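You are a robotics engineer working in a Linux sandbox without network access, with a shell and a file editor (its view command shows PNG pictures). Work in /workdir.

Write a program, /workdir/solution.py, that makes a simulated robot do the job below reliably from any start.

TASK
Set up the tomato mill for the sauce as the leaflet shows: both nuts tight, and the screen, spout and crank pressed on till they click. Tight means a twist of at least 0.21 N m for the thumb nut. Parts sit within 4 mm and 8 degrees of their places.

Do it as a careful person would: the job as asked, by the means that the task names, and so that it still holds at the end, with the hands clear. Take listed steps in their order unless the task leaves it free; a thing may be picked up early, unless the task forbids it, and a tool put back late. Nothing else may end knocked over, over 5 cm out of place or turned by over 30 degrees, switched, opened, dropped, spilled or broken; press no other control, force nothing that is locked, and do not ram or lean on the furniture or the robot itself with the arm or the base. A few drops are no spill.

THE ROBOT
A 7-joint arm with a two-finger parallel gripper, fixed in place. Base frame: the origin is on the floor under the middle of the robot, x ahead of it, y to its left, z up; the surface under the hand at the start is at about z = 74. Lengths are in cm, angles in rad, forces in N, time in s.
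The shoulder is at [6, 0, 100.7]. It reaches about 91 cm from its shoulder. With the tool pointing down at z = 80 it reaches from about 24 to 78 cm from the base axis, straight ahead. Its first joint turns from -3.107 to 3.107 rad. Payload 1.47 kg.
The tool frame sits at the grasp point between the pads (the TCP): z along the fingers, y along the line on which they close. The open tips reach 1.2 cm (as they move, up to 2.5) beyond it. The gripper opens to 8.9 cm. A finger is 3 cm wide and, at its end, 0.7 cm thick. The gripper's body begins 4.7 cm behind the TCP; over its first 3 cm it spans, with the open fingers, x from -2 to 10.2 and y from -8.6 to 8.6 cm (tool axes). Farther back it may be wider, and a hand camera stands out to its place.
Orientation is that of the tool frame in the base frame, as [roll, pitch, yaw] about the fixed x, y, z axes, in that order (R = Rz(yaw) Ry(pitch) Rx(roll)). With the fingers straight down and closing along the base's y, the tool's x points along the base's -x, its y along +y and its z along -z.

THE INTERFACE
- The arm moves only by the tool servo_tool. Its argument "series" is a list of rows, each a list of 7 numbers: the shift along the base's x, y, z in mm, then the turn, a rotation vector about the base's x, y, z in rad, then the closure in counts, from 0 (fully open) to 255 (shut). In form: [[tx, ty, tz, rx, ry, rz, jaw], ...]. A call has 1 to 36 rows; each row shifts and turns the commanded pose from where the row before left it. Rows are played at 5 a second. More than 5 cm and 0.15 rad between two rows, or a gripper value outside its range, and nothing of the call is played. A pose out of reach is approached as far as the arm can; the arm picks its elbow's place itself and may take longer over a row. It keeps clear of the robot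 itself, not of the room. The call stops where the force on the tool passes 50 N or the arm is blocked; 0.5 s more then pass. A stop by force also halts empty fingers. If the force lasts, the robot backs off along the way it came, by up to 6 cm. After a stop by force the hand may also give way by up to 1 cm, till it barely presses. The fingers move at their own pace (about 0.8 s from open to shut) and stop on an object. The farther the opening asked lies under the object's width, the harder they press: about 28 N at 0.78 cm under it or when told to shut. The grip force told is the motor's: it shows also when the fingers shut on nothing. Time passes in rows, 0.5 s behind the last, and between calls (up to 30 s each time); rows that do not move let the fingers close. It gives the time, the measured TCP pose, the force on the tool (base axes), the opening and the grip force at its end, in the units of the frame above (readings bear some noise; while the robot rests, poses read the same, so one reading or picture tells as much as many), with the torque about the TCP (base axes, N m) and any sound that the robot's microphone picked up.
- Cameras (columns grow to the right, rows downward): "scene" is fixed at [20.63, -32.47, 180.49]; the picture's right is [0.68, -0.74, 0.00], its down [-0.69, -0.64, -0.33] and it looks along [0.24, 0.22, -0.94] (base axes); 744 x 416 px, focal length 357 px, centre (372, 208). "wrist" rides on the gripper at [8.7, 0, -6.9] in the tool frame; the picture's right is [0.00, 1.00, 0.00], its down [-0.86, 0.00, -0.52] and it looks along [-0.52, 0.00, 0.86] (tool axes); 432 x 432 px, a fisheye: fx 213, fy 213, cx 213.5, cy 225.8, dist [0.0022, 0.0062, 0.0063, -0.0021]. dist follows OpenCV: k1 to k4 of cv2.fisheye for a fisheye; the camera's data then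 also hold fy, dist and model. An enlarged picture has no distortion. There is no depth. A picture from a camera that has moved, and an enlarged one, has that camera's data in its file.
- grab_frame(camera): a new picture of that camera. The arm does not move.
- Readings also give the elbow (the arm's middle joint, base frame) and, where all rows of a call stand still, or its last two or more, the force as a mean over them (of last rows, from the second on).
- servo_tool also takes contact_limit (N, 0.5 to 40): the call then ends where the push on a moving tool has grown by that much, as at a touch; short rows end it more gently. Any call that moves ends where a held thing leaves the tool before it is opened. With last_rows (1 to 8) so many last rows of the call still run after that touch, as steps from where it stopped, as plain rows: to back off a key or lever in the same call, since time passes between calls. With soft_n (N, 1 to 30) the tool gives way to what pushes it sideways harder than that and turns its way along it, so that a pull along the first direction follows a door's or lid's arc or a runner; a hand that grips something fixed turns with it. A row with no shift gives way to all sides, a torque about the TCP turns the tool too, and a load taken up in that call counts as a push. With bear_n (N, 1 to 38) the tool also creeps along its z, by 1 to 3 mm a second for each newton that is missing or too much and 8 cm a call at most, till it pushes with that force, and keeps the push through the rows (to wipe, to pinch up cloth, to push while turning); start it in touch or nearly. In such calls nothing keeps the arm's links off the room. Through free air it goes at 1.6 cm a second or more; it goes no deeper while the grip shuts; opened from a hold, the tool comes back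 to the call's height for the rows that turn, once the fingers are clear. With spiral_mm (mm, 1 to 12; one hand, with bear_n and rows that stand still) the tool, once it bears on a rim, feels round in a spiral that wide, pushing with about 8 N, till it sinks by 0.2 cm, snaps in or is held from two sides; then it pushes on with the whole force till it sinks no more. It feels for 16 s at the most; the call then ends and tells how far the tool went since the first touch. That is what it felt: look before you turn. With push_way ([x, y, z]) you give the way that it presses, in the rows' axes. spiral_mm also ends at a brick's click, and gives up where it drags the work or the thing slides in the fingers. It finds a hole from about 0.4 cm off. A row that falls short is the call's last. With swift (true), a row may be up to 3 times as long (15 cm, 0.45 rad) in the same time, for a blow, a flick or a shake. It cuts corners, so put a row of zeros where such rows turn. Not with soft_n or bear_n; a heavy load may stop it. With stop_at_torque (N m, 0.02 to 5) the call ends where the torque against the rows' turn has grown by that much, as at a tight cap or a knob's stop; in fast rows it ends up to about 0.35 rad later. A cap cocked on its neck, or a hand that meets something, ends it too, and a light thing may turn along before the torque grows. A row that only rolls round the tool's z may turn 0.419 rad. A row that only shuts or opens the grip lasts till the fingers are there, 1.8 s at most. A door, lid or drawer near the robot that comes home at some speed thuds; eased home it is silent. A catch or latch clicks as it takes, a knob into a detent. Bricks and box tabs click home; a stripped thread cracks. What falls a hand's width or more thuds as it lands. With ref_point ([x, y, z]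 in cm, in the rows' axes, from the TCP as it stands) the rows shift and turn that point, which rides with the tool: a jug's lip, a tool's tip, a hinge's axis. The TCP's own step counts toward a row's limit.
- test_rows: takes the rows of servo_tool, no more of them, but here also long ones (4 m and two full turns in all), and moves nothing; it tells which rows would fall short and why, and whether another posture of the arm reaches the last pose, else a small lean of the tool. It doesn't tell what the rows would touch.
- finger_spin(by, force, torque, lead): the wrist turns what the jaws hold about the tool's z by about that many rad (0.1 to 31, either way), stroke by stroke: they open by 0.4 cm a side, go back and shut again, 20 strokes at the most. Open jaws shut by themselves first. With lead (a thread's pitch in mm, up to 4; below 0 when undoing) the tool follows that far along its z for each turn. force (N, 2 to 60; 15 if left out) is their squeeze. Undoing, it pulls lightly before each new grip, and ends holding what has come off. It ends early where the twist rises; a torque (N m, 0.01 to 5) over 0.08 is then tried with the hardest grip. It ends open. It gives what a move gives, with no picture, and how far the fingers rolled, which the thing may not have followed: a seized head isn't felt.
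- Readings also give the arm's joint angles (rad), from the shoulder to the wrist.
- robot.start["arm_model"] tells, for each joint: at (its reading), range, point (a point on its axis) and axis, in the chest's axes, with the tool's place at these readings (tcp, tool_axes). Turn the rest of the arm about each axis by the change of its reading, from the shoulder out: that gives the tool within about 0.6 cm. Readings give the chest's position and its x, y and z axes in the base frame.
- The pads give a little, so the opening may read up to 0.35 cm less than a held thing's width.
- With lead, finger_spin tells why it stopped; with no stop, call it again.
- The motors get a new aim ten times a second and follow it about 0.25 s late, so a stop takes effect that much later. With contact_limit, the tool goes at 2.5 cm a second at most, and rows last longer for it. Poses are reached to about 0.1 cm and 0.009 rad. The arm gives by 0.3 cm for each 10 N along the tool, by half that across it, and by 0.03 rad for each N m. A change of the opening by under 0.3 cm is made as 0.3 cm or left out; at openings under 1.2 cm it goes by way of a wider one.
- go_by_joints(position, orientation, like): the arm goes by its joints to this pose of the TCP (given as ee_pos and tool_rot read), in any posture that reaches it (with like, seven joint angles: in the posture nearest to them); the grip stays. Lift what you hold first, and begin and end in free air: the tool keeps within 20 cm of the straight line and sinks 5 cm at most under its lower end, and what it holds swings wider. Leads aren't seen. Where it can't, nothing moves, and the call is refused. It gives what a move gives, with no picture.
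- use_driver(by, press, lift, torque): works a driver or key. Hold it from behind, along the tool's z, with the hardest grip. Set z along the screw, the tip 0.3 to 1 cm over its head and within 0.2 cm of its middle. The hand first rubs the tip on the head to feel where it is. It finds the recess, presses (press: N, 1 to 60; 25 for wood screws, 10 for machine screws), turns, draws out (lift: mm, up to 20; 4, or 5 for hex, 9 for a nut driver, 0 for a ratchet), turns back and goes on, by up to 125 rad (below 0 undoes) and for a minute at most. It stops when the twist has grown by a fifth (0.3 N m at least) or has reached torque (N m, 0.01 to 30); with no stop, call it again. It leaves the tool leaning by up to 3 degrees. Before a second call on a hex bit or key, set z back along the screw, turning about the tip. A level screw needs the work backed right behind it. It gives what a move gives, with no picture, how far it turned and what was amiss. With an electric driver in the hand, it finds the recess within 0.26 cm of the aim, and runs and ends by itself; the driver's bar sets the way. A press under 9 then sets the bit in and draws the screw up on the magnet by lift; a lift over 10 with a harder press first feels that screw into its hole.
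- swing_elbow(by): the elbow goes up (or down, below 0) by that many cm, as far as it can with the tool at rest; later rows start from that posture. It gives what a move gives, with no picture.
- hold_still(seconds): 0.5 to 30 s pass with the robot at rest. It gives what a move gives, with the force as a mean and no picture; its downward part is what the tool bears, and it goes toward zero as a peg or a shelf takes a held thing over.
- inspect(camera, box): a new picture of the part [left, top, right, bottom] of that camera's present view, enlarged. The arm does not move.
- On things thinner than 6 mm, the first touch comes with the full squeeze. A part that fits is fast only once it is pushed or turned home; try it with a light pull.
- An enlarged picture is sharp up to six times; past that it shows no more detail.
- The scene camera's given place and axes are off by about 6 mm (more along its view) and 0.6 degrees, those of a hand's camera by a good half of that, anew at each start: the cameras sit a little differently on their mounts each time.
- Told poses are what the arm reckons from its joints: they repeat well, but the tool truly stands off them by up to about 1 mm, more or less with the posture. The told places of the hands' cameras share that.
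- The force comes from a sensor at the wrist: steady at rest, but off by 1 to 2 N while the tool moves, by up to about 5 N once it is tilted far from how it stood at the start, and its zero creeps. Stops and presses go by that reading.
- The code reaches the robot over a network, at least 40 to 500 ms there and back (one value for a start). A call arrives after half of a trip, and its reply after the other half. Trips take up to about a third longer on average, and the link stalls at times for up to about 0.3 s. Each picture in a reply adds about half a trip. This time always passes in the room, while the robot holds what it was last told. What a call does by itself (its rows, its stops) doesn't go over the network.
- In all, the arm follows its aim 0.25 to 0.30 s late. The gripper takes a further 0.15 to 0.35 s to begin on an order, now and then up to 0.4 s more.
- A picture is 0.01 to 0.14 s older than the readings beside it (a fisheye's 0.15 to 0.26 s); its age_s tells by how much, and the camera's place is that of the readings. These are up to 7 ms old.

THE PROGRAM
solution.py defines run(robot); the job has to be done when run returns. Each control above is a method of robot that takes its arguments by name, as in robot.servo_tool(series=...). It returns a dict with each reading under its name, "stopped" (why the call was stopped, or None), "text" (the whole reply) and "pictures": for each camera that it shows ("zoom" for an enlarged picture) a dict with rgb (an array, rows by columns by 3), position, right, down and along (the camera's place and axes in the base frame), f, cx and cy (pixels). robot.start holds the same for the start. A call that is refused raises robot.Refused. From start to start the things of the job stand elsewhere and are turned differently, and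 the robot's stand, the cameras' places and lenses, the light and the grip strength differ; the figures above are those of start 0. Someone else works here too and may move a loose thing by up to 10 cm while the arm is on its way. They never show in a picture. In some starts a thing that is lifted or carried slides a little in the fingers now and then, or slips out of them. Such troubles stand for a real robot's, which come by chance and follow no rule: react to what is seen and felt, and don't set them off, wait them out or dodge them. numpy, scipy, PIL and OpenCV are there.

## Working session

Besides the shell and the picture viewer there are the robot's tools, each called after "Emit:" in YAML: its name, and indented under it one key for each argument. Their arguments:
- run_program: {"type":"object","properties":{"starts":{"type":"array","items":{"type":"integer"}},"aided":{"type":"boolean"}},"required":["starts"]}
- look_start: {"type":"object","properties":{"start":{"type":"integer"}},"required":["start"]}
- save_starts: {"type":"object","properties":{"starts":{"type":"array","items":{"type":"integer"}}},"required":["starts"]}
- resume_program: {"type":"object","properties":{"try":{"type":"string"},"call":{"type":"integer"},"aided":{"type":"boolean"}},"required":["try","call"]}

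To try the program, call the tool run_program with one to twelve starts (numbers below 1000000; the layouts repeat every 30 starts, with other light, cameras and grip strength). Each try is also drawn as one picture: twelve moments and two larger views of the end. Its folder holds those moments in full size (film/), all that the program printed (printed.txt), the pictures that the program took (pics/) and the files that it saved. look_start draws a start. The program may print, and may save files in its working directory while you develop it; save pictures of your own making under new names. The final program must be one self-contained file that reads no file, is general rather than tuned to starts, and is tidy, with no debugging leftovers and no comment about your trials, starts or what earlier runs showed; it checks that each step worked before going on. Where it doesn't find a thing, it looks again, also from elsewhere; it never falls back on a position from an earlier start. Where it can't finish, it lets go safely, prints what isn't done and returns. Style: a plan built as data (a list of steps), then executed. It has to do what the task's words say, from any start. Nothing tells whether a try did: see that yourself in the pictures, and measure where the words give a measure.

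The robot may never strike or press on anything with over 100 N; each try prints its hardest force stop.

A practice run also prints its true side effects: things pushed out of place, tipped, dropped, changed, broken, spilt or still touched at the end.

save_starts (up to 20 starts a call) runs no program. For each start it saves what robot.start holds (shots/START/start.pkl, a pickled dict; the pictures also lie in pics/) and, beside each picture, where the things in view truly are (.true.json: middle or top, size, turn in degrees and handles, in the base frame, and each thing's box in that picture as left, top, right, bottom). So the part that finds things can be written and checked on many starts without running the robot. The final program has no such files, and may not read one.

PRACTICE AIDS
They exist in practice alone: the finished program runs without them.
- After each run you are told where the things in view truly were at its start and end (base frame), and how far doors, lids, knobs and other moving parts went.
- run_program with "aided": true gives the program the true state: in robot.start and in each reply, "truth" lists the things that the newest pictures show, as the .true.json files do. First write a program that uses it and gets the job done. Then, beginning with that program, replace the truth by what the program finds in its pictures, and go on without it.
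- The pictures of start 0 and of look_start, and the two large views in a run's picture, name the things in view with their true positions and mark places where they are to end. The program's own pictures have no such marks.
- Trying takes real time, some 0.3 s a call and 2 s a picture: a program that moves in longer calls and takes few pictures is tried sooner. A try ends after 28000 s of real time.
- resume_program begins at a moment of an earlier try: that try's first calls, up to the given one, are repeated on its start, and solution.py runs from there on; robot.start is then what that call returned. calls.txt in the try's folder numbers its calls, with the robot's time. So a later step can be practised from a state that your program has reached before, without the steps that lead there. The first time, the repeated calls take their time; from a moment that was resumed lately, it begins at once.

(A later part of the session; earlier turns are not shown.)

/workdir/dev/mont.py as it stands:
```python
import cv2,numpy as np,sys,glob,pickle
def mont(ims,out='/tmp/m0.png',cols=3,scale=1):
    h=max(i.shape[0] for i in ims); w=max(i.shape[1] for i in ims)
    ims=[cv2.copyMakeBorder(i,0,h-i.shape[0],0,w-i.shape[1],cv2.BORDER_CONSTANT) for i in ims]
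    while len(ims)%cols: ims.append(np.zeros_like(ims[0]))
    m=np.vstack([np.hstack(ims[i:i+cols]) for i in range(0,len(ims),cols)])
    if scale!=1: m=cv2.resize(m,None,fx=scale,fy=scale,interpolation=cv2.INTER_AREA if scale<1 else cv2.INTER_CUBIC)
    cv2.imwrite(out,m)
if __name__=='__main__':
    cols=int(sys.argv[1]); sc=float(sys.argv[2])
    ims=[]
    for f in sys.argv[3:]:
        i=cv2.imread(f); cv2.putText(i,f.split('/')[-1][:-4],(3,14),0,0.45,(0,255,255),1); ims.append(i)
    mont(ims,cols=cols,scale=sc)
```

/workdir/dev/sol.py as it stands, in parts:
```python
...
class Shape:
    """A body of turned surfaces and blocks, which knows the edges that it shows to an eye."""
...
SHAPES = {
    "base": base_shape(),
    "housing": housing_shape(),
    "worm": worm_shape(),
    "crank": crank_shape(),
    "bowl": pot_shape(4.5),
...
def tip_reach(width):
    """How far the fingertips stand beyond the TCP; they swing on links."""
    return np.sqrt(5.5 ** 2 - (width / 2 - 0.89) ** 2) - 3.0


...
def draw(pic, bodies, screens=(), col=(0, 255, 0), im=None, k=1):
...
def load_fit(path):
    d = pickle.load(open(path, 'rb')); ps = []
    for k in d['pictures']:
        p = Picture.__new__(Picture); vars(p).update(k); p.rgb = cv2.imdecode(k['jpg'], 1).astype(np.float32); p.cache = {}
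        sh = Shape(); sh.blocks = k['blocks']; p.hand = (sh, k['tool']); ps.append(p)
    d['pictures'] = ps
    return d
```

```bash
cd /workdir/runs/017_start0; /workdir/dev/lg log.txt | grep -v ' TQ .*w 2...  *$' ; cat printed.txt
```

```text
 #187 servo t455 [58.54 6.39 94.86] F [-0.2 -0.2 -0.1] T [0.02 -0.04 0.] w 8.84 
 fit1 base+bowl+cup share 0.86 [0.11 0.01 -0.04] yaw 0.1 moved [0.07 -0.01 -0.01] [0.06 -0.02 0.08] 0.2s
 fit2 housing share 0.80 [52.94 4.88 86.55] yaw -74.7 moved [0.1 -0.03 0.04] [0.05 0.02 -0.06] 0.1s
CHECK housing 0.795 [0.05 -0.03 0.06 -0. 0. -0.]
== step near nut
 #190 go_by t462 [39.26 17.85 94.3] F [0. -0.1 -0.2] T [0.02 0. 0.01] w 8.84 [0.48 -0.28 0.01 2.4 0.01 1.02 -0.03] 
 #191 go_by t464 [39.32 17.88 88.99] F [-0.3 0. -0.1] T [0. -0.05 0.] w 8.84 [0.47 -0.2 0.02 2.49 0.01 0.85 -0.03] 
 #192 servo t465 [39.17 17.89 89.02] F [-0.2 -0.1 -0.1] T [0.02 -0.03 0.] w 8.84 
 fit3 nut share 0.87 [39.27 17.86 73.99] yaw 0.0 moved [0.02 -0.01 0.] [0. 0. -0.] 0.0s
 #194 servo t467 [0.02 -0.01 -7.43] [39.26 17.83 81.51] F [-0.2 0. -0.2] T [0.01 -0.04 0.] w 4.44 
 #195 servo t470 [0. 0. -4.5] CL6 [39.26 17.84 77.09] F [-0.2 -0.1 -0.2] T [0.01 -0.04 0.] w 4.44 
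 #196 servo t472 [39.26 17.84 77.1] F [-0.1 -0.1 -0.1] T [0.02 -0.01 0.] w 2.72 
 #197 servo t474 [0. 0. 1.5] [39.26 17.83 78.59] F [-0.1 0. -0.5] T [0.01 -0.02 0.] w 2.72 
 #198 servo t475 [0. 0. 4.5] [39.27 17.85 83.11] F [-0.1 -0.3 -0.4] T [0.04 -0.02 0.] w 2.72 
 #199 go_by t477 [39.23 17.86 96.18] F [0. -0.2 -0.3] T [0.02 0.01 0.] w 2.72 [0.45 -0.3 0.04 2.37 0.01 1.08 -0.04] 
 #200 go_by t481 [47.33 3.47 96.12] F [-0.2 0. -0.3] T [0. -0.03 0.01] w 2.72 [-0.01 -0.18 0.08 2.25 0.02 1.07 2.68] 
 #201 go_by t482 [47.24 3.42 91.68] F [-0.1 0. -0.1] T [0. -0.02 0.] w 2.72 [-0.01 -0.12 0.09 2.33 0.02 0.94 2.68] 
 #202 hold_ t484 [47.25 3.45 91.74] F [-0.1 0. -0.1] T [0. -0.03 0.] w 2.72 
 fit4 nut share 0.81 [47.18 3.58 88.63] yaw -179.4 moved [-0.03 0.16 0.] [0.04 0.33 -0.] 0.1s
 fit5 base+bowl+cup+housing+nut share 0.74 [-0.19 -0.06 0.15] yaw 0.1 moved [0.04 0.05 0.01] [-0.02 0.16 0.1] 0.2s
 #205 servo t486 [0.11 -0.1 0.01] [47.4 3.28 91.74] F [0. 0. -0.3] T [0. -0.01 -0.01] w 2.72 
 #206 servo t488 [-0.01 0. -2.6] CL6 [47.42 3.32 89.17] F [-0.1 0. -0.4] T [-0.01 -0.02 0.01] w 2.72 
 #207 hold_ t489 [47.42 3.32 89.19] F [-0.2 -0.1 -0.2] T [0.01 -0.03 0.01] w 2.72 
 fit6 nut share 0.79 [47.33 3.44 86.08] yaw -179.4 moved [0.02 -0. 0.] [0. 0.26 -0.] 0.1s
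 fit7 base+bowl+cup+housing+nut share 0.74 [-0.29 -0.11 0.21] yaw 0.1 moved [0.03 0.01 -0.02] [-0.02 0.09 0.03] 0.2s
 #210 servo t491 [0.04 0.02 -0.01] [47.49 3.38 89.15] F [-0.1 -0.1 -0.1] T [0.02 -0.03 0.01] w 2.72 
 #211 servo t494 [-0.01 -0. -2.26] CL5 [47.46 3.35 88.11] F [-0.3 -0.1 -0.3] T [-0.01 0.01 0.01] w 2.72 stopped in row 8: TOUCH
 #212 servo t496 {'bear_n': 8, 'spiral_mm': 4, 'push_way': [-0.005245464616197041, -7.034176450581478e-05, -0.9999862399818291]} [47.41 3.38 87.4] F [-0.4 0.1 0.4] T [-0.01 -0.04 0.] w 2.68 | the tool went since the first touch: [-0.07, 0.02, -0.72] | stopped 
 #213 servo t498 [-0. -0. -0.51] CL5 [47.45 3.38 87.4] F [-0.3 -0.1 0.2] T [0. -0.02 0.] w 2.68 stopped in row 3: TOUCH
 #214 servo t499 [47.45 3.38 87.4] F [-0.2 -0.1 -0.2] T [0.01 -0.02 0.] w 2.68 
 #215 servo t500 [47.46 3.38 87.4] F [-0.2 -0.1 0.] T [0.01 -0.03 0.] w 3.69 
 #216 servo t502 [-0.03 -0.05 4.] [47.43 3.32 91.38] F [0.1 0. -0.2] T [0.01 0.01 0.01] w 3.69 
 #217 servo t503 [-0.03 -0.05 4.] [47.45 3.25 95.4] F [-0.1 -0.2 -0.3] T [0.02 -0.03 0.02] w 3.69 
 #218 go_by t504 [47.46 3.22 100.42] F [-0.3 -0.1 -0.1] T [0.01 -0.05 0.] w 3.69 [-0.02 -0.21 0.08 2.16 0.03 1.18 2.66] 
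 #219 go_by t509 [47.39 3.49 100.48] F [-0.2 -0.1 -0.5] T [0.01 -0.03 0.] w 3.69 [0.15 -0.2 -0.06 2.14 -0.01 1.2 -0.17] 
 #220 go_by t510 [47.41 3.51 93.88] F [-0.1 0.1 -0.1] T [-0.02 -0.02 0.01] w 3.69 [0.14 -0.14 -0.06 2.28 -0.01 1.01 -0.18] 
 #221 servo t511 [-0.02 -0. -4.] [47.39 3.46 89.9] F [0.1 -0.1 -0.2] T [0. 0.01 0.] w 3.69 
 #222 servo t514 [-0.02 -0. -3.] CL5 [47.39 3.47 86.84] F [-0.1 -0.1 -0.1] T [0.01 -0.02 0.] w 3.69 
 #223 servo t516 [47.39 3.47 86.87] F [-0.1 -0.1 -0.1] T [0.01 -0.03 0.01] w 3.69 
 #224 servo t518 TQ [47.3 3.3 86.86] F [-2.4 1.1 0.5] T [0.14 -0.07 -0.04] w 2.68 stopped in row 5: TWIST
 #225 servo t520 [47.38 3.22 86.85] F [-0.2 0. 0.] T [0.01 -0.04 0.] w 3.52 
 #226 servo t521 [0.08 0.18 -0.] [47.42 3.23 86.82] F [-3.3 -2.6 0.4] T [0.15 -0.16 -0.08] w 3.52 
 #227 servo t522 [47.3 3.33 86.85] F [-3.2 -0.8 1.] T [0.06 -0.12 -0.05] w 2.64 
 #228 servo t524 [47.32 3.34 86.85] F [-5.6 -1.2 2.1] T [-0.03 -0.11 0.04] w 2.60 
 #229 servo t524 [47.32 3.34 86.85] F [-4.1 -0.1 1.6] T [-0.02 -0.09 0.02] w 2.60 
 #230 servo t526 [47.32 3.35 86.85] F [-3.1 0.1 1.] T [-0.03 -0.03 0.03] w 2.60 
 #231 servo t527 [47.32 3.35 86.85] F [-4.3 -0.1 1.4] T [-0.04 -0.15 0.03] w 2.60 
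 #232 servo t528 [47.32 3.35 86.85] F [-4.2 -0.1 1.6] T [-0.02 -0.09 0.02] w 2.60 
 #233 servo t529 [47.31 3.35 86.85] F [-4.1 -0.1 1.6] T [-0.05 -0.06 0.03] w 2.60 
 #234 servo t530 [47.31 3.35 86.84] F [-3.8 0. 1.4] T [-0.05 -0.1 0.01] w 2.60 
 #235 servo t531 [47.32 3.35 86.84] F [-3.9 -0.4 1.2] T [0.01 -0.1 0.01] w 2.60 
 #236 servo t532 [47.32 3.35 86.84] F [-3.8 -0.2 1.2] T [-0.05 -0.04 0.02] w 2.60 
 #237 servo t533 [47.32 3.35 86.84] F [-4. -0.4 1.4] T [-0.03 -0.11 0.02] w 2.60 
 #238 servo t534 [47.31 3.35 86.84] F [-3.5 -0.4 1.7] T [-0.02 -0.04 0.02] w 2.60 
 #239 servo t535 [47.31 3.35 86.84] F [-3.6 -0.3 1.7] T [-0.15 0.08 0.03] w 2.60 
 #240 servo t536 [47.31 3.35 86.84] F [-3.8 -0.6 1.5] T [-0.03 -0.08 0.02] w 2.60 
 #241 servo t537 [47.31 3.35 86.83] F [-3.7 -0.6 1.5] T [-0.09 0.06 0.04] w 2.60 
 #242 servo t538 [47.31 3.35 86.83] F [-3.8 -0.5 1.2] T [-0.05 -0.07 0.01] w 2.60 
 #243 servo t539 [47.31 3.35 86.83] F [-3.8 -0.8 1.7] T [-0.1 0.04 0.01] w 2.60 
 #244 servo t540 [47.31 3.35 86.83] F [-3.8 -0.6 1.4] T [-0.06 -0.03 0.03] w 2.60 
 #245 servo t541 [47.31 3.35 86.83] F [-3.7 -0.9 1.8] T [-0.08 0.06 0.03] w 2.60 
 #246 servo t542 [47.31 3.35 86.83] F [-3.7 -0.9 1.6] T [-0.01 -0.04 0.02] w 2.60 
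 #247 servo t543 [47.32 3.35 86.83] F [-3.4 -0.7 1.6] T [0. 0.01 0.02] w 2.60 
 #248 servo t545 [47.39 3.38 86.79] F [-2.1 -1.6 -0.2] T [0.09 -0.09 -0.01] w 3.48 
 #249 servo t547 TQ [47.31 3.32 86.83] F [-1.9 1.5 0.1] T [0.07 -0.05 -0.05] w 2.76 stopped in row 5: TWIST
 #250 servo t548 [47.42 3.24 86.83] F [-0.2 -0.2 -0.2] T [0.02 -0.03 0.01] w 3.52 
 #251 servo t550 [0.07 0.16 0.03] [47.44 3.23 86.83] F [-2.5 -3.5 1.1] T [0.11 -0.2 -0.11] w 3.52 
 #252 servo t551 [47.33 3.35 86.86] F [-4.6 -2.7 1.7] T [0.24 -0.18 -0.12] w 2.72 
 #253 servo t552 [47.33 3.36 86.86] F [-3.5 -2.9 1.7] T [0.16 0.11 0.03] w 2.72 
 #254 servo t553 [47.33 3.36 86.86] F [-3.7 -2.8 1.5] T [0.03 -0.02 0.02] w 2.72 
 #255 servo t554 [47.34 3.36 86.86] F [-4.4 -2.7 1.6] T [-0.01 -0.13 0.03] w 2.72 
 #256 servo t555 [47.34 3.36 86.85] F [-4.5 -2.8 1.8] T [-0.04 -0.14 0.02] w 2.72 
 #257 servo t556 [47.34 3.36 86.85] F [-4. -2.8 1.7] T [-0.08 -0.04 0.03] w 2.72 
 #258 servo t557 [47.33 3.37 86.85] F [-3.7 -2.9 1.9] T [-0.12 0.07 0.02] w 2.72 
 #259 servo t558 [47.33 3.37 86.85] F [-4.3 -3.3 1.6] T [0. -0.12 0.01] w 2.72 
 #260 servo t559 [47.34 3.37 86.85] F [-3.8 -3. 1.8] T [-0.04 -0.04 0.04] w 2.72 
 #261 servo t560 [47.33 3.37 86.85] F [-3.6 -3.1 2.] T [-0.1 0.08 0.01] w 2.72 
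 #262 servo t561 [47.33 3.37 86.85] F [-3.6 -3. 1.8] T [-0.12 0.07 0.02] w 2.72 
 #263 servo t562 [47.33 3.38 86.85] F [-3.9 -3.1 1.8] T [-0.05 -0.06 0.02] w 2.72 
 #264 servo t563 [47.33 3.37 86.85] F [-3.6 -3.2 1.8] T [-0.09 0.08 0.03] w 2.72 
 #265 servo t564 [47.33 3.37 86.85] F [-3.8 -3. 1.4] T [-0.12 0.06 0.02] w 2.72 
 #266 servo t565 [47.33 3.37 86.85] F [-3.5 -3.3 1.9] T [-0.07 0.06 0.01] w 2.72 
 #267 servo t566 [47.34 3.37 86.84] F [-3.9 -3. 1.9] T [0. -0.01 0.01] w 2.72 
 #268 servo t568 [47.34 3.37 86.84] F [-3.4 -2.9 1.6] T [-0.08 0.11 0.02] w 2.72 
 #269 servo t568 [47.34 3.37 86.84] F [-3.8 -3. 1.6] T [0.02 -0.01 0.03] w 2.72 
 #270 servo t570 [47.34 3.37 86.84] F [-3.5 -2.5 1.9] T [-0.16 0.1 0.02] w 2.72 
 #271 servo t570 [47.34 3.37 86.84] F [-3.6 -2.7 1.8] T [-0.12 0.08 0.02] w 2.72 
 #272 servo t572 [47.34 3.37 86.84] F [-3.5 -3. 2.2] T [-0.1 0.08 0.03] w 2.72 
 #273 servo t573 [47.34 3.37 86.84] F [-0.2 -0.3 -0.2] T [0.04 -0.02 0.01] w 3.48 
 #274 servo t576 TQ [47.33 3.35 86.86] F [-1.9 -0.7 0.5] T [0.13 -0.11 -0.04] w 2.81 stopped in row 5: TWIST
 #275 servo t577 [47.33 3.35 86.86] F [-0.2 -0.2 -0.2] T [0.03 -0.02 0.] w 3.56 
 #276 servo t578 [0.05 0.13 -0.] [47.34 3.37 86.85] F [-2.5 -1.6 0.5] T [0.13 -0.16 -0.04] w 3.56 
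 #277 servo t580 [47.33 3.36 86.87] F [-3.5 -2.2 1.2] T [0.16 -0.3 -0.06] w 2.81 
 #278 servo t581 [47.33 3.36 86.87] F [-1.2 -3.5 0.2] T [0.03 -0.05 0.03] w 2.81 
 #279 servo t582 [47.33 3.36 86.87] F [-3. -2.3 1.] T [0.02 -0.09 0.03] w 2.81 
 #280 servo t583 [47.33 3.37 86.87] F [-1.9 -3.6 0.2] T [-0.06 -0.15 0.02] w 2.81 
 #281 servo t584 [47.34 3.37 86.86] F [-1.3 -3.7 0.1] T [-0.18 -0.2 0.02] w 2.81 
 #282 servo t585 [47.34 3.37 86.86] F [-1.2 -3.8 0.] T [-0.15 -0.19 0.03] w 2.76 
 #283 servo t586 [47.35 3.37 86.86] F [-2.5 -2. 0.8] T [-0.26 -0.13 0.04] w 2.76 
 #284 servo t587 [47.34 3.37 86.86] F [-0.9 -3.5 0.5] T [-0.13 0.07 0.02] w 2.76 
 #285 servo t588 [47.34 3.37 86.86] F [-0.9 -3.6 0.4] T [-0.03 -0.04 0.03] w 2.76 
 #286 servo t589 [47.34 3.37 86.86] F [-1. -4. 0.8] T [0.05 -0.02 0.03] w 2.76 
 #287 servo t590 [47.34 3.37 86.86] F [-1.2 -3.1 0.2] T [-0.04 -0.04 0.02] w 2.76 
 #288 servo t591 [47.34 3.37 86.86] F [-0.9 -3.5 -0.1] T [0.01 -0.04 0.02] w 2.76 
 #289 servo t592 [47.34 3.37 86.86] F [-1.1 -3.5 0.1] T [0. -0.05 0.03] w 2.76 
 #290 servo t593 [47.34 3.37 86.86] F [-1.1 -3.4 0.1] T [0.03 -0.06 0.03] w 2.76 
 #291 servo t594 [47.34 3.37 86.86] F [-1.1 -3.3 0.] T [0.01 -0.06 0.02] w 2.76 
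 #292 servo t595 [47.34 3.37 86.86] F [-1. -3.5 0.2] T [0.05 -0.05 0.03] w 2.76 
 #293 servo t596 [47.35 3.37 86.85] F [-1.4 -3.4 0.1] T [0.03 -0.11 0.03] w 2.76 
 #294 servo t597 [47.35 3.37 86.85] F [-1.2 -3.2 0.2] T [0.03 -0.08 0.03] w 2.76 
 #295 servo t598 [47.35 3.37 86.85] F [-1.1 -3.4 0.2] T [0.04 -0.08 0.02] w 2.76 
 #296 servo t599 [47.35 3.37 86.85] F [-1. -3.5 0.2] T [0.06 -0.05 0.02] w 2.76 
 #297 servo t600 [47.35 3.36 86.85] F [-1. -3.4 0.4] T [0.04 -0.05 0.02] w 2.76 
 #298 servo t602 [47.35 3.48 86.84] F [-0.2 -0.2 -0.2] T [0.02 -0.04 -0.01] w 3.56 
 #299 servo t604 TQ [47.33 3.33 86.85] F [-0.6 -0.7 -0.2] T [0.03 -0.01 -0.01] w 2.72 stopped in row 5: TWIST
 #300 servo t606 [47.34 3.33 86.86] F [-0.3 -0.3 -0.3] T [0.04 -0.04 0.] w 3.52 
 #301 servo t607 [0.05 0.15 0.01] [47.31 3.33 86.87] F [-1.6 -3. 0.6] T [0.15 -0.16 -0.1] w 3.52 
 #302 servo t609 [47.35 3.34 86.87] F [-3.2 -2.4 1.] T [0.19 -0.19 -0.15] w 2.72 
 #303 servo t610 [47.36 3.35 86.87] F [-0.3 -3.6 -0.1] T [0.11 -0.04 0.03] w 2.72 
 #304 servo t611 [47.36 3.35 86.86] F [0. -3.6 0.2] T [0.12 0.01 0.02] w 2.72 
 #305 servo t612 [47.36 3.35 86.86] F [-0.2 -3.6 0.2] T [0.08 -0.01 0.03] w 2.72 
 #306 servo t613 [47.37 3.34 86.85] F [-0.1 -3.7 0.2] T [0.07 -0.01 0.01] w 2.72 
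 #307 servo t614 [47.36 3.34 86.85] F [0. -3.5 0.2] T [0.17 0.08 0.02] w 2.72 
 #308 servo t615 [47.37 3.34 86.85] F [-0.2 -3.4 0.2] T [0.12 -0.04 0.03] w 2.72 
 #309 servo t616 [47.37 3.34 86.84] F [-0.4 -4.2 0.2] T [0.15 -0.03 0.03] w 2.72 
 #310 servo t617 [47.37 3.34 86.84] F [-0.2 -3.6 0.3] T [0.07 -0.03 0.02] w 2.72 
 #311 servo t618 [47.36 3.34 86.84] F [-0.2 -3.6 0.3] T [0.19 0.06 0.03] w 2.72 
 #312 servo t619 [47.37 3.34 86.84] F [-0.4 -3.1 0.1] T [0.01 -0.06 0.03] w 2.72 
 #313 servo t620 [47.37 3.33 86.84] F [-0.3 -3.4 0.3] T [0.05 -0.05 0.02] w 2.72 
 #314 servo t621 [47.37 3.33 86.83] F [-0.5 -3.5 0.] T [0.06 -0.08 0.02] w 2.72 
 #315 servo t622 [47.37 3.33 86.83] F [-0.5 -3.3 0.3] T [0.04 -0.08 0.03] w 2.72 
 #316 servo t623 [47.37 3.33 86.83] F [-0.5 -3.6 0.2] T [0.06 -0.08 0.03] w 2.72 
 #317 servo t624 [47.37 3.33 86.83] F [-0.5 -3.4 0.1] T [0.05 -0.07 0.03] w 2.72 
 #318 servo t625 [47.37 3.33 86.83] F [-0.3 -3.6 0.3] T [0.06 -0.05 0.03] w 2.72 
 #319 servo t626 [47.37 3.32 86.83] F [-0.3 -3.4 0.4] T [0.03 -0.03 0.03] w 2.72 
 #320 servo t627 [47.36 3.32 86.83] F [-0.3 -3.5 0.3] T [0.04 -0.03 0.03] w 2.72 
 #321 servo t628 [47.36 3.32 86.83] F [-0.6 -3.4 0.4] T [0.03 -0.09 0.03] w 2.72 
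 #322 servo t629 [47.36 3.32 86.83] F [-0.5 -3.4 0.1] T [0.04 -0.07 0.02] w 2.72 
 #323 servo t630 [47.36 3.46 86.81] F [0. -0.4 -0.1] T [0.06 -0.02 0.] w 3.52 
 #324 servo t636 TQ [47.28 3.31 86.83] F [-2.3 0.6 0.4] T [0.12 -0.05 0.01] w 2.72 stopped in row 14: TWIST
 #325 servo t637 [47.37 3.23 86.83] F [-0.2 -0.3 -0.1] T [0.02 -0.03 0.] w 3.52 
 #326 servo t638 [0.1 0.17 0.03] [47.4 3.27 86.79] F [-3.5 -2.3 0.2] T [0.14 -0.17 -0.07] w 3.52 
 #327 servo t640 [47.3 3.32 86.82] F [-4.8 -3.1 0.5] T [0.25 -0.18 -0.14] w 2.72 
 #328 servo t641 [47.3 3.32 86.82] F [-4. -2.9 1.8] T [0.04 -0.05 0.02] w 2.72 
 #329 servo t642 [47.31 3.32 86.82] F [-4.3 -2.7 1.7] T [0.02 -0.13 0.02] w 2.72 
 #330 servo t643 [47.31 3.33 86.82] F [-4.5 -2.6 1.8] T [-0.03 -0.16 0.02] w 2.72 
 #331 servo t644 [47.31 3.33 86.81] F [-4.3 -2.6 1.7] T [-0.07 -0.1 0.03] w 2.72 
 #332 servo t645 [47.31 3.33 86.81] F [-5.1 -1.4 2.4] T [-0.08 0.08 0.01] w 2.72 
 #333 servo t646 [47.31 3.33 86.81] F [-5.7 -1.4 2.5] T [-0.04 -0.08 0.01] w 2.72 
 #334 servo t647 [47.31 3.33 86.81] F [-5.4 -1.4 2.1] T [-0.01 -0.08 0.02] w 2.72 
 #335 servo t648 [47.31 3.33 86.81] F [-5.7 -1.6 2.6] T [-0.1 -0.02 0.01] w 2.72 
 #336 servo t649 [47.3 3.33 86.81] F [-5.5 -1.7 2.9] T [-0.07 0.04 0.01] w 2.72 
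 #337 servo t650 [47.31 3.33 86.81] F [-5.4 -1.7 2.4] T [-0.09 0.06 0.03] w 2.72 
 #338 servo t651 [47.31 3.33 86.81] F [-5.6 -1.6 2.8] T [-0.09 0.02 0.01] w 2.72 
 #339 servo t652 [47.31 3.34 86.8] F [-5.4 -1.6 2.7] T [-0.02 -0.03 0.02] w 2.68 
 #340 servo t653 [47.31 3.34 86.8] F [-5.4 -1.7 2.7] T [-0.13 0.05 0.01] w 2.68 
 #341 servo t654 [47.31 3.34 86.8] F [-4.8 -1.8 2.] T [0.01 -0.04 0.03] w 2.68 
 #342 servo t655 [47.31 3.34 86.8] F [-5.5 -1.6 2.7] T [-0.12 0.05 0.02] w 2.68 
 #343 servo t656 [47.32 3.34 86.8] F [-5.5 -1.9 2.7] T [0. -0.01 0.02] w 2.68 
 #344 servo t657 [47.32 3.34 86.81] F [-5.4 -1.6 2.6] T [-0.12 0.05 0.02] w 2.68 
 #345 servo t658 [47.32 3.34 86.8] F [-5.6 -1.9 2.7] T [0.05 -0.03 0.02] w 2.68 
 #346 servo t659 [47.33 3.34 86.8] F [-5. -2.2 2.6] T [0.18 0.09 0.01] w 2.68 
 #347 servo t660 [47.33 3.34 86.8] F [-3.9 -3.4 1.5] T [0.24 -0.04 0.03] w 2.68 
 #348 servo t662 [47.33 3.34 86.8] F [-0.3 -0.3 -0.1] T [0.03 -0.06 -0.01] w 3.56 
 #349 servo t664 TQ [47.53 3.13 86.81] F [-4.1 1.5 3.6] T [0.31 0.02 -0.07] w 3.32 stopped in row 5: TWIST
 #350 servo t666 [47.33 3.33 86.85] F [-0.4 -0.4 0.] T [0.04 -0.07 0.] w 3.56 
 #351 servo t667 [-0.15 0.35 0.05] [47.34 3.34 86.83] F [-2.6 -1.5 0.4] T [0.11 -0.17 -0.03] w 3.56 
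 #352 servo t669 [47.34 3.33 86.85] F [-1.9 -1.9 0.1] T [0.03 -0.38 -0.02] w 2.76 
 #353 servo t670 [47.34 3.34 86.85] F [-2.8 -2.1 0.9] T [-0.01 -0.03 0.02] w 2.76 
 #354 servo t671 [47.34 3.34 86.85] F [-3.2 -2.4 1.] T [0.01 -0.14 0.02] w 2.76 
 #355 servo t672 [47.34 3.34 86.85] F [-3.3 -2.5 1.1] T [0.01 -0.13 0.03] w 2.76 
 #356 servo t673 [47.34 3.34 86.85] F [-3.1 -2.4 0.9] T [0.01 -0.13 0.03] w 2.76 
< truncated lines 173-316 >
...0.2 0.3] T [0.02 -0.09 -0.01] w 3.56 
 #501 servo t839 [0.02 0.15 0.02] [47.44 3.18 86.82] F [-1.8 -3. 0.1] T [0.16 -0.13 -0.1] w 3.56 
 #502 servo t841 [47.31 3.33 86.83] F [-5.2 -1.3 2.9] T [0.22 0. -0.16] w 2.68 
 #503 servo t842 [47.32 3.33 86.83] F [-4.7 -0.5 1.4] T [0.09 -0.07 0.03] w 2.68 
 #504 servo t843 [47.31 3.34 86.83] F [-4.3 -0.6 1.6] T [0.25 0.04 0.02] w 2.68 
 #505 servo t844 [47.32 3.34 86.83] F [-4.2 -0.9 1.6] T [0.32 0.04 0.01] w 2.68 
 #506 servo t845 [47.32 3.34 86.83] F [-4.1 -0.7 1.8] T [0.25 0.05 0.02] w 2.68 
 #507 servo t846 [47.32 3.34 86.83] F [-4.3 -0.7 1.8] T [0.28 0.03 0.02] w 2.68 
 #508 servo t847 [47.32 3.34 86.83] F [-4.2 -0.8 1.8] T [0.29 0.01 0.02] w 2.68 
 #509 servo t848 [47.32 3.34 86.83] F [-4.3 -0.6 1.8] T [0.26 0.02 0.01] w 2.68 
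 #510 servo t850 [47.34 3.35 86.83] F [-4.3 -0.4 1.8] T [0.03 -0.06 0.02] w 2.64 
 #511 servo t850 [47.34 3.36 86.83] F [-4.3 -0.8 2.] T [0.23 0. 0.02] w 2.64 
 #512 servo t852 [47.35 3.36 86.84] F [-4.5 -0.7 1.9] T [0.2 -0.01 0.02] w 2.64 
 #513 servo t852 [47.36 3.36 86.84] F [-4.3 -1.1 1.7] T [0.07 -0.04 0.02] w 2.64 
 #514 servo t854 [47.36 3.36 86.84] F [-4.1 -0.8 1.8] T [0.21 0.03 0.02] w 2.64 
 #515 servo t854 [47.36 3.36 86.84] F [-4.6 -1.1 1.9] T [0.21 -0.02 0.01] w 2.64 
 #516 servo t856 [47.36 3.36 86.86] F [-4.1 -1. 1.7] T [0.09 -0.08 0.02] w 2.64 
 #517 servo t856 [47.35 3.35 86.86] F [-4.3 -1.2 2.] T [0.3 0. 0.02] w 2.64 
 #518 servo t858 [47.35 3.35 86.86] F [-4.6 -0.8 1.9] T [0.25 0. 0.02] w 2.64 
 #519 servo t858 [47.35 3.35 86.86] F [-4.6 -1. 2.] T [0.24 -0.02 0.02] w 2.64 
 #520 servo t860 [47.35 3.34 86.86] F [-4.1 -1. 1.8] T [0.28 0.01 0.02] w 2.60 
 #521 servo t860 [47.35 3.34 86.86] F [-5. -1.3 2.] T [0.45 -0.14 0.03] w 2.60 
 #522 servo t862 [47.35 3.34 86.85] F [-2. -0.1 0.2] T [0.18 0.03 0.02] w 2.60 
 #523 servo t863 [47.36 3.33 86.85] F [-5.8 -1.1 1.5] T [0.14 -0.38 0.04] w 3.48 
 #524 servo t865 TQ [47.29 3.31 86.91] F [-4.4 2.4 1.9] T [0.17 0.01 -0.04] w 2.72 stopped in row 5: TWIST
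 #525 servo t867 [47.29 3.31 86.91] F [-0.5 -0.1 0.] T [0.03 -0.06 0.] w 3.48 
 #526 servo t868 [0.09 0.17 -0.05] [47.36 3.29 86.86] F [-4.9 -0.7 1.3] T [0.02 -0.34 -0.01] w 3.48 
 #527 servo t870 [47.31 3.34 86.87] F [-8.2 -0.8 3.1] T [-0.04 -0.35 -0.04] w 2.72 
 #528 servo t871 [47.32 3.34 86.88] F [-7.3 -0.1 3.3] T [-0.01 -0.09 0.02] w 2.68 
 #529 servo t872 [47.33 3.34 86.88] F [-7.4 -0.1 3.3] T [-0.04 -0.11 0.] w 2.68 
 #530 servo t873 [47.33 3.34 86.88] F [-7.4 -0.1 3.6] T [-0.04 -0.07 0.01] w 2.68 
 #531 servo t874 [47.33 3.34 86.88] F [-7.5 -0.2 3.6] T [-0.1 -0.04 0.01] w 2.68 
 #532 servo t875 [47.33 3.34 86.87] F [-7.6 0. 4.] T [-0.12 -0.03 0.02] w 2.68 
 #533 servo t876 [47.33 3.34 86.87] F [-7.3 -0.5 3.8] T [0.01 -0.03 0.01] w 2.68 
 #534 servo t877 [47.33 3.34 86.87] F [-6.9 -0.4 3.8] T [-0.05 0.04 0.01] w 2.68 
 #535 servo t878 [47.34 3.35 86.87] F [-7.1 -0.7 3.9] T [0.17 0.03 0.01] w 2.68 
 #536 servo t879 [47.33 3.34 86.87] F [-5. 0.7 2.9] T [0.07 0.1 0.02] w 2.68 
 #537 servo t880 [47.34 3.35 86.87] F [-5.1 0.4 2.8] T [0.17 0.07 0.] w 2.68 
 #538 servo t881 [47.34 3.34 86.87] F [-4.9 0.6 2.7] T [0.18 0.05 0.] w 2.68 
 #539 servo t882 [47.35 3.34 86.86] F [-5. 0.6 2.6] T [0.02 -0.02 0.01] w 2.64 
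 #540 servo t883 [47.42 3.37 86.84] F [-4.5 0.5 2.3] T [0.04 -0.08 0.01] w 2.64 
 #541 servo t884 [47.42 3.37 86.84] F [-3.9 -0.8 1.9] T [0.06 -0.08 0.02] w 2.64 
 #542 servo t885 [47.42 3.36 86.84] F [-3.8 -1.1 2.1] T [0.07 -0.03 0.02] w 2.60 
 #543 servo t886 [47.42 3.36 86.84] F [-4. -0.7 2.] T [0. -0.08 0.01] w 2.60 
 #544 servo t887 [47.41 3.36 86.84] F [-3.8 -0.4 2.] T [-0.18 0.04 0.] w 2.60 
 #545 servo t888 [47.41 3.35 86.84] F [-3.7 -0.6 2.2] T [-0.1 0.03 0.02] w 2.60 
 #546 servo t889 [47.41 3.35 86.84] F [-4. -1. 1.8] T [0.02 -0.11 0.01] w 2.60 
 #547 servo t890 [47.4 3.36 86.84] F [-5.8 -1.1 3.6] T [-0.14 0.09 0.25] w 2.60 
 #548 servo t891 [47.39 3.35 86.84] F [-5.7 -0.6 1.6] T [0.04 -0.35 0.06] w 3.48 
 #549 servo t893 TQ [47.33 3.33 86.86] F [-7.6 3.5 4.5] T [0.17 0.07 0.01] w 2.72 stopped in row 5: TWIST
 #550 servo t896 [47.33 3.33 86.87] F [-0.5 -0.4 0.4] T [0.04 -0.08 -0.02] w 3.52 
 #551 servo t896 [0.05 0.15 -0.] [47.46 3.19 86.82] F [-6.9 -0.9 1.9] T [0.12 -0.4 0.] w 3.52 
 #552 servo t898 [47.3 3.35 86.82] F [-9.3 1.9 3.7] T [0.2 -0.15 -0.05] w 2.72 
 #553 servo t899 [47.3 3.35 86.81] F [-9. 1. 3.9] T [0.08 -0.07 0.01] w 2.72 
 #554 servo t900 [47.31 3.36 86.81] F [-8.7 1. 3.9] T [0.16 0.02 0.01] w 2.72 
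 #555 servo t901 [47.31 3.35 86.81] F [-8.5 0.9 3.8] T [0.09 0.12 0.02] w 2.72 
 #556 servo t902 [47.31 3.36 86.81] F [-8.9 0.9 4.4] T [0.17 0.07 0.02] w 2.72 
 #557 servo t903 [47.31 3.36 86.81] F [-8.4 1. 4.2] T [0.09 0.16 0.03] w 2.72 
 #558 servo t904 [47.31 3.36 86.81] F [-8.5 0.9 4.4] T [0.08 0.14 0.03] w 2.72 
 #559 servo t905 [47.31 3.36 86.81] F [-8.4 0.8 4.3] T [0.1 0.16 0.02] w 2.72 
 #560 servo t906 [47.32 3.36 86.8] F [-8.7 0.9 4.4] T [0.17 0.09 0.02] w 2.72 
 #561 servo t907 [47.31 3.36 86.8] F [-8.6 1. 4.3] T [0.05 0.13 0.01] w 2.72 
 #562 servo t908 [47.31 3.36 86.8] F [-6.6 2. 3.4] T [0.12 0.17 0.01] w 2.72 
 #563 servo t909 [47.32 3.36 86.8] F [-7. 1.6 3.3] T [0.27 0.03 0.02] w 2.72 
 #564 servo t910 [47.32 3.36 86.8] F [-7. 1.7 3.2] T [0.27 0.05 0.01] w 2.68 
 #565 servo t911 [47.32 3.36 86.8] F [-7. 1.6 3.4] T [0.16 0.13 0.02] w 2.68 
 #566 servo t912 [47.33 3.36 86.8] F [-7.1 1.9 3.3] T [0.24 0.03 0.01] w 2.68 
 #567 servo t913 [47.33 3.36 86.8] F [-7.2 1.8 3.2] T [0.24 0.03 0.01] w 2.68 
 #568 servo t914 [47.34 3.36 86.79] F [-7. 1.9 3.4] T [0.23 0.06 0.01] w 2.68 
 #569 servo t915 [47.34 3.36 86.79] F [-7.4 2. 3.2] T [0.18 0. 0.01] w 2.68 
 #570 servo t916 [47.35 3.36 86.79] F [-7.5 1.8 3.1] T [0.21 -0.02 0.] w 2.68 
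 #571 servo t918 [47.36 3.33 86.8] F [-6.9 2.2 3.1] T [0.08 0.08 0.01] w 2.68 
 #572 servo t918 [47.38 3.34 86.79] F [-6.9 1.6 2.5] T [-0.01 -0.3 0.28] w 2.64 
 #573 servo t920 [47.37 3.34 86.79] F [-0.4 -0.4 0.2] T [0.06 -0.07 0.] w 3.52 
 #574 servo t922 TQ [47.33 3.31 86.88] F [-11.7 5.7 6.5] T [0.27 0.1 -0.05] w 2.72 stopped in row 5: TWIST
 #575 servo t924 [47.31 3.33 86.89] F [-0.4 -0.4 0.2] T [0.04 -0.04 0.] w 3.48 
 #576 servo t925 [0.05 0.17 -0.02] [47.46 3.23 86.85] F [-7.2 -0.4 1.7] T [0.08 -0.42 0.02] w 3.48 
 #577 servo t927 [47.31 3.35 86.85] F [-9.7 0.9 4.5] T [0.17 0.12 -0.05] w 2.68 
 #578 servo t928 [47.32 3.35 86.85] F [-9.5 0.7 4.] T [0.04 -0.07 0.01] w 2.68 
 #579 servo t929 [47.32 3.35 86.84] F [-8.1 0.6 4.1] T [0.09 0.13 0.02] w 2.68 
 #580 servo t930 [47.33 3.36 86.84] F [-8.5 0.6 4.3] T [0.14 0.07 0.02] w 2.68 
 #581 servo t931 [47.33 3.36 86.84] F [-8.7 0.6 4.5] T [0.03 0.09 0.02] w 2.68 
 #582 servo t932 [47.33 3.35 86.84] F [-8.7 0.6 4.3] T [-0.01 0. 0.01] w 2.68 
 #583 servo t933 [47.33 3.36 86.84] F [-8.6 0.6 4.4] T [0.13 0.06 0.01] w 2.68 
 #584 servo t934 [47.35 3.36 86.84] F [-8. 0.6 4.4] T [0.1 0.14 -0.01] w 2.64 
 #585 servo t935 [47.38 3.39 86.85] F [-6.1 1.4 3.3] T [0.13 0.16 0.01] w 2.64 
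 #586 servo t936 [47.38 3.39 86.85] F [-6.4 1.4 3.3] T [0.27 0.08 0.01] w 2.64 
 #587 servo t937 [47.39 3.38 86.85] F [-6.3 1.7 3.2] T [0.17 0.11 0.03] w 2.64 
 #588 servo t938 [47.39 3.38 86.85] F [-6.9 1. 3.2] T [0.27 0.05 0.02] w 2.60 
 #589 servo t939 [47.39 3.37 86.85] F [-6.7 1.7 3.4] T [0.2 0.09 0.01] w 2.60 
 #590 servo t940 [47.39 3.37 86.85] F [-6.2 1.7 3.4] T [0.16 0.26 0.02] w 2.60 
 #591 servo t941 [47.4 3.36 86.84] F [-6.8 1.2 3.6] T [0.46 0.19 0.02] w 2.60 
 #592 servo t942 [47.4 3.36 86.84] F [-6.5 1.3 3.3] T [0.46 0.23 0.01] w 2.60 
 #593 servo t943 [47.4 3.36 86.84] F [-6.8 1.3 3.7] T [0.31 0.31 0.03] w 2.60 
 #594 servo t944 [47.4 3.36 86.84] F [-6.5 1. 3.5] T [0.54 0.24 -0.01] w 2.60 
 #595 servo t945 [47.4 3.35 86.83] F [-6.4 1.2 3.3] T [0.43 0.23 -0.01] w 2.60 
 #596 servo t946 [47.4 3.35 86.83] F [-6.6 1.5 3.2] T [0.48 0.21 0.02] w 2.60 
 #597 servo t947 [47.4 3.37 86.82] F [-7.7 1.2 3.2] T [-0.08 -0.26 0.46] w 2.60 
 #598 servo t949 [47.39 3.37 86.82] F [-0.5 -0.4 0.2] T [0.05 -0.08 0.] w 3.48 
 #599 servo t951 TQ [47.6 3.02 86.83] F [-1. -0.1 -0.1] T [0.09 -0.09 -0.03] w 3.52 stopped in row 4: TWIST
 #600 servo t952 [47.6 3.02 86.83] F [-1.1 0.3 0.1] T [0.08 -0.08 -0.01] w 3.52 
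 #601 servo t953 [-0.22 0.46 0.03] [47.45 3.24 86.81] F [0. -5.7 0.5] T [0.3 -0.06 -0.19] w 3.48 
 #602 servo t955 [47.3 3.33 86.83] F [-2.8 -2.6 1.4] T [0.27 -0.07 -0.11] w 2.60 
 #603 servo t956 [47.3 3.33 86.83] F [-4.3 -3.3 1.9] T [0.04 -0.14 0.02] w 2.60 
 #604 servo t957 [47.3 3.34 86.83] F [-4.4 -3.2 2.1] T [0.02 -0.15 0.02] w 2.60 
 #605 servo t958 [47.29 3.34 86.83] F [-3.9 -3.4 1.9] T [-0.01 -0.14 0.02] w 2.60 
 #606 servo t959 [47.3 3.34 86.83] F [-4.3 -3.6 1.6] T [-0.07 -0.3 0.01] w 2.60 
 #607 servo t960 [47.3 3.35 86.83] F [-3.8 -3.6 1.4] T [0. -0.19 0.] w 2.60 
 #608 servo t961 [47.3 3.35 86.83] F [-4.5 -3.4 1.7] T [-0.16 -0.3 0.02] w 2.60 
 #609 servo t962 [47.3 3.35 86.83] F [-4.1 -3.5 2.] T [0.01 -0.15 0.02] w 2.60 
 #610 servo t963 [47.3 3.35 86.83] F [-3.4 -3.5 1.9] T [-0.08 0.04 0.03] w 2.60 
 #611 servo t964 [47.3 3.35 86.83] F [-3.3 -3.5 2.] T [0.06 -0.05 0.03] w 2.60 
 #612 servo t965 [47.3 3.35 86.83] F [-3.4 -3.7 1.5] T [0.09 -0.08 0.02] w 2.60 
 #613 servo t966 [47.31 3.35 86.83] F [-3.4 -3.5 2.] T [-0.01 -0.03 0.01] w 2.60 
 #614 servo t967 [47.31 3.35 86.83] F [-3.8 -3.5 2.2] T [-0.04 0.02 0.02] w 2.60 
 #615 servo t968 [47.3 3.35 86.83] F [-4. -3.1 2.3] T [-0.07 0.04 0.03] w 2.60 
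 #616 servo t969 [47.31 3.35 86.83] F [-3.2 -3.1 2.] T [0.18 0.1 0.02] w 2.60 
 #617 servo t970 [47.31 3.35 86.83] F [-2.9 -3.3 2.2] T [0.12 0.25 0.02] w 2.60 
 #618 servo t971 [47.31 3.35 86.83] F [-3.6 -3.9 2.] T [0.42 0.09 0.] w 2.60 
 #619 servo t972 [47.31 3.35 86.82] F [-3.5 -4.2 2.1] T [0.36 0.1 -0.02] w 2.60 
 #620 servo t973 [47.31 3.35 86.82] F [-3.6 -2.4 1.9] T [0.17 0.02 0.02] w 2.60 
 #621 servo t974 [47.31 3.35 86.82] F [-3.4 -4.4 2.2] T [0.24 0.08 -0.01] w 2.60 
 #622 servo t975 [47.31 3.35 86.81] F [-4.3 -3.9 2.5] T [0.3 0.04 0.07] w 2.60 
 #623 servo t977 [47.31 3.35 86.81] F [-0.4 -0.5 0.4] T [0.08 -0.05 0.] w 3.48 
 #624 servo t979 TQ [47.42 3.16 86.83] F [-3. 1.6 4.1] T [0.35 0.14 -0.02] w 3.16 stopped in row 5: TWIST
 #625 servo t981 [47.28 3.3 86.83] F [-0.6 -0.6 0.5] T [0.09 -0.09 -0.01] w 3.52 
 #626 servo t982 [-0.04 0.32 0.03] [47.33 3.36 86.82] F [-1.5 -3.2 -0.2] T [0.17 -0.13 -0.1] w 3.52 
 #627 servo t984 [47.32 3.32 86.84] F [-3.7 -3.1 1.7] T [0.01 -0.2 -0.02] w 2.76 
 #628 servo t984 [47.32 3.32 86.84] F [-2.6 -4.9 1.4] T [0.05 -0.03 0.03] w 2.76 
 #629 servo t985 [47.33 3.33 86.84] F [-2.5 -4.6 1.2] T [0.05 -0.07 0.03] w 2.76 
 #630 servo t986 [47.33 3.33 86.84] F [-2.6 -4.8 1.3] T [0.07 -0.09 0.02] w 2.76 
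 #631 servo t987 [47.34 3.33 86.83] F [-2.5 -4.8 1.4] T [0.03 -0.08 0.03] w 2.76 
 #632 servo t988 [47.34 3.34 86.83] F [-2.6 -5.1 1.6] T [0.05 -0.04 0.01] w 2.72 
 #633 servo t989 [47.34 3.34 86.83] F [-2.5 -4.8 1.4] T [0.02 -0.03 0.03] w 2.72 
 #634 servo t990 [47.34 3.34 86.83] F [-2.7 -4.7 1.4] T [0.05 -0.06 0.02] w 2.72 
 #635 servo t992 [47.34 3.34 86.82] F [-2.6 -4.7 0.9] T [0.05 -0.09 0.] w 2.72 
 #636 servo t992 [47.35 3.34 86.82] F [-2.6 -4.8 1.2] T [0.08 -0.08 0.01] w 2.72 
 #637 servo t994 [47.35 3.34 86.82] F [-2.6 -4.8 1.3] T [0.09 -0.06 0.01] w 2.72 
 #638 servo t994 [47.35 3.34 86.82] F [-2.3 -4.7 1.4] T [0.03 0.01 0.02] w 2.72 
 #639 servo t996 [47.35 3.34 86.82] F [-0.8 -3.8 0.4] T [0.13 -0.05 0.01] w 2.72 
 #640 servo t997 [47.36 3.34 86.81] F [-3.3 -4.8 2.5] T [0.08 -0.08 0.] w 2.72 
 #641 servo t998 [47.36 3.34 86.81] F [-0.6 -3.8 0.5] T [0.25 0.04 0.01] w 2.72 
 #642 servo t999 [47.36 3.33 86.81] F [-0.7 -3.8 0.4] T [0.13 -0.07 0.02] w 2.72 
 #643 servo t1000 [47.36 3.33 86.81] F [-0.8 -3.7 0.5] T [0.23 0. 0.02] w 2.72 
 #644 servo t1001 [47.36 3.33 86.81] F [-0.4 -3.5 0.3] T [0.24 0. 0.03] w 2.72 
 #645 servo t1002 [47.36 3.32 86.81] F [0. -3. 0.1] T [0.1 -0.1 0.03] w 2.72 
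 #646 servo t1003 [47.35 3.32 86.81] F [0.2 -3.2 0.1] T [0.02 -0.1 0.03] w 2.72 
 #647 servo t1004 [47.36 3.32 86.81] F [0. -3.6 0.3] T [0.23 -0.08 0.01] w 2.72 
 #648 servo t1005 [47.42 3.52 86.85] F [-1.5 -0.2 1.1] T [0.05 -0.16 0.01] w 3.60 
 #649 servo t1007 TQ [47.34 3.33 86.86] F [-3.3 1.4 1.9] T [0.08 -0.02 0.02] w 2.81 stopped in row 5: TWIST
 #650 servo t1009 [47.45 3.22 86.85] F [-0.5 -0.4 0.3] T [0.06 -0.08 0.] w 3.48 
 #651 servo t1010 [0.04 0.15 -0.] [47.47 3.2 86.85] F [-2.5 -4.3 1.1] T [0.24 -0.22 -0.12] w 3.48 
 #652 servo t1011 [47.32 3.31 86.86] F [-4.8 -1.6 2.7] T [0.38 -0.06 -0.17] w 2.81 
 #653 servo t1012 [47.32 3.32 86.86] F [-5.1 -1.9 2.8] T [0.18 0.08 0.02] w 2.81 
 #654 servo t1013 [47.32 3.33 86.85] F [-5.2 -2. 3.] T [0.18 0.07 0.03] w 2.81 
 #655 servo t1014 [47.32 3.33 86.85] F [-5.3 -1.9 3.] T [0.06 0.16 0.02] w 2.81 
 #656 servo t1015 [47.32 3.32 86.85] F [-5.3 -1.6 2.9] T [-0.08 0.05 0.02] w 2.81 
 #657 servo t1016 [47.33 3.33 86.85] F [-5.6 -1.9 3.2] T [-0.03 0.02 0.02] w 2.81 
 #658 servo t1017 [47.32 3.33 86.85] F [-3.3 -0.8 1.8] T [0. 0.06 0.] w 2.81 
 #659 servo t1018 [47.32 3.33 86.85] F [-3.4 -0.9 2.2] T [0.1 0.14 0.02] w 2.81 
 #660 servo t1019 [47.33 3.33 86.84] F [-3.9 -0.7 1.9] T [0.06 -0.07 0.02] w 2.81 
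 #661 servo t1020 [47.33 3.33 86.84] F [-3.9 -0.8 1.8] T [0.08 -0.03 0.03] w 2.81 
 #662 servo t1021 [47.33 3.34 86.84] F [-3.9 -1. 2.1] T [0.21 0.02 0.02] w 2.81 
 #663 servo t1022 [47.33 3.33 86.84] F [-4.2 -0.7 2.2] T [0.05 -0.05 0.01] w 2.81 
 #664 servo t1023 [47.33 3.34 86.84] F [-4. -1.1 2.1] T [0.22 0.02 -0.01] w 2.81 
 #665 servo t1025 [47.33 3.34 86.84] F [-4.1 -1. 2.] T [0.29 0. 0.01] w 2.81 
 #666 servo t1026 [47.34 3.33 86.84] F [-4.4 -0.8 2.1] T [0.13 -0.09 0.02] w 2.81 
 #667 servo t1027 [47.34 3.33 86.84] F [-3.8 -0.9 2.3] T [0.3 0.08 0.01] w 2.81 
 #668 servo t1028 [47.34 3.34 86.83] F [-4. -0.8 2.] T [0.29 0.07 0.04] w 2.81 
 #669 servo t1029 [47.34 3.34 86.83] F [-3.9 -0.9 2.1] T [0.3 0.06 0.02] w 2.81 
 #670 servo t1030 [47.34 3.34 86.83] F [-4. -1. 2.1] T [0.28 0.05 0.03] w 2.81 
 #671 servo t1031 [47.34 3.34 86.83] F [-4.2 -0.8 2.3] T [0.26 0.04 0.01] w 2.81 
 #672 servo t1032 [47.34 3.34 86.83] F [-4.8 -0.7 2.7] T [0.24 0.07 0.02] w 2.81 
 #673 servo t1033 [47.36 3.33 86.81] F [-3.7 -0.9 1.] T [0.13 -0.26 0.04] w 3.56 
Traceback (most recent call last):
  File "solution.py", line 1498, in run
    Fitter(b, PLAN[i]).do()
    ~~~~~~~~~~~~~~~~~~~~~^^
  File "solution.py", line 1375, in do
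    self.step.mate(self)
    ~~~~~~~~~~~~~~^^^^^^
  File "solution.py", line 1331, in screw_on
    self.tighten()
    ~~~~~~~~~~~~^^
  File "solution.py", line 1352, in tighten
    raise Trouble(f"the {self.name} does not get tight")
<run_path>.Trouble: the near nut does not get tight
```

```bash
cd /workdir/dev; ls /workdir/runs/010_start0/fits /workdir/runs/010_start13/fits; cat > t8.py <<'EOF'
exec(open('resid.py').read())
QUIET=True
from mont import mont
ims=[]
for st in (0,13):
    fs=sorted(glob.glob(f'/workdir/runs/010_start{st}/fits/*.pkl')); d=load_fit(fs[-1]); p=d['pictures'][-1]; tool=p.hand[1]
    tip=tip_reach(0)
    sh=Shape(); sh.blocks=[]
    sh.bars=[(np.array([1.5,y,tip-2.2]),np.array([1.5,y,tip-.1])) for y in (-.7,.7)]+[(np.array([1.5,-.7,tip]),np.array([1.5,.7,tip]))]
    SHAPES['fingers']=sh
    p.hand=(Shape(),tool)
    p.rgb=np.clip(p.rgb*2.5,0,255)
    ims.append(draw(p,[('fingers',tool)],k=1.5))
mont(ims,cols=2)
EOF
python3 t8.py
```

```text
/workdir/runs/010_start0/fits:
001.jpg
001.pkl
002.jpg
002.pkl
003.jpg
003.pkl

/workdir/runs/010_start13/fits:
001.jpg
001.pkl
002.jpg
002.pkl
003.jpg
003.pkl
```

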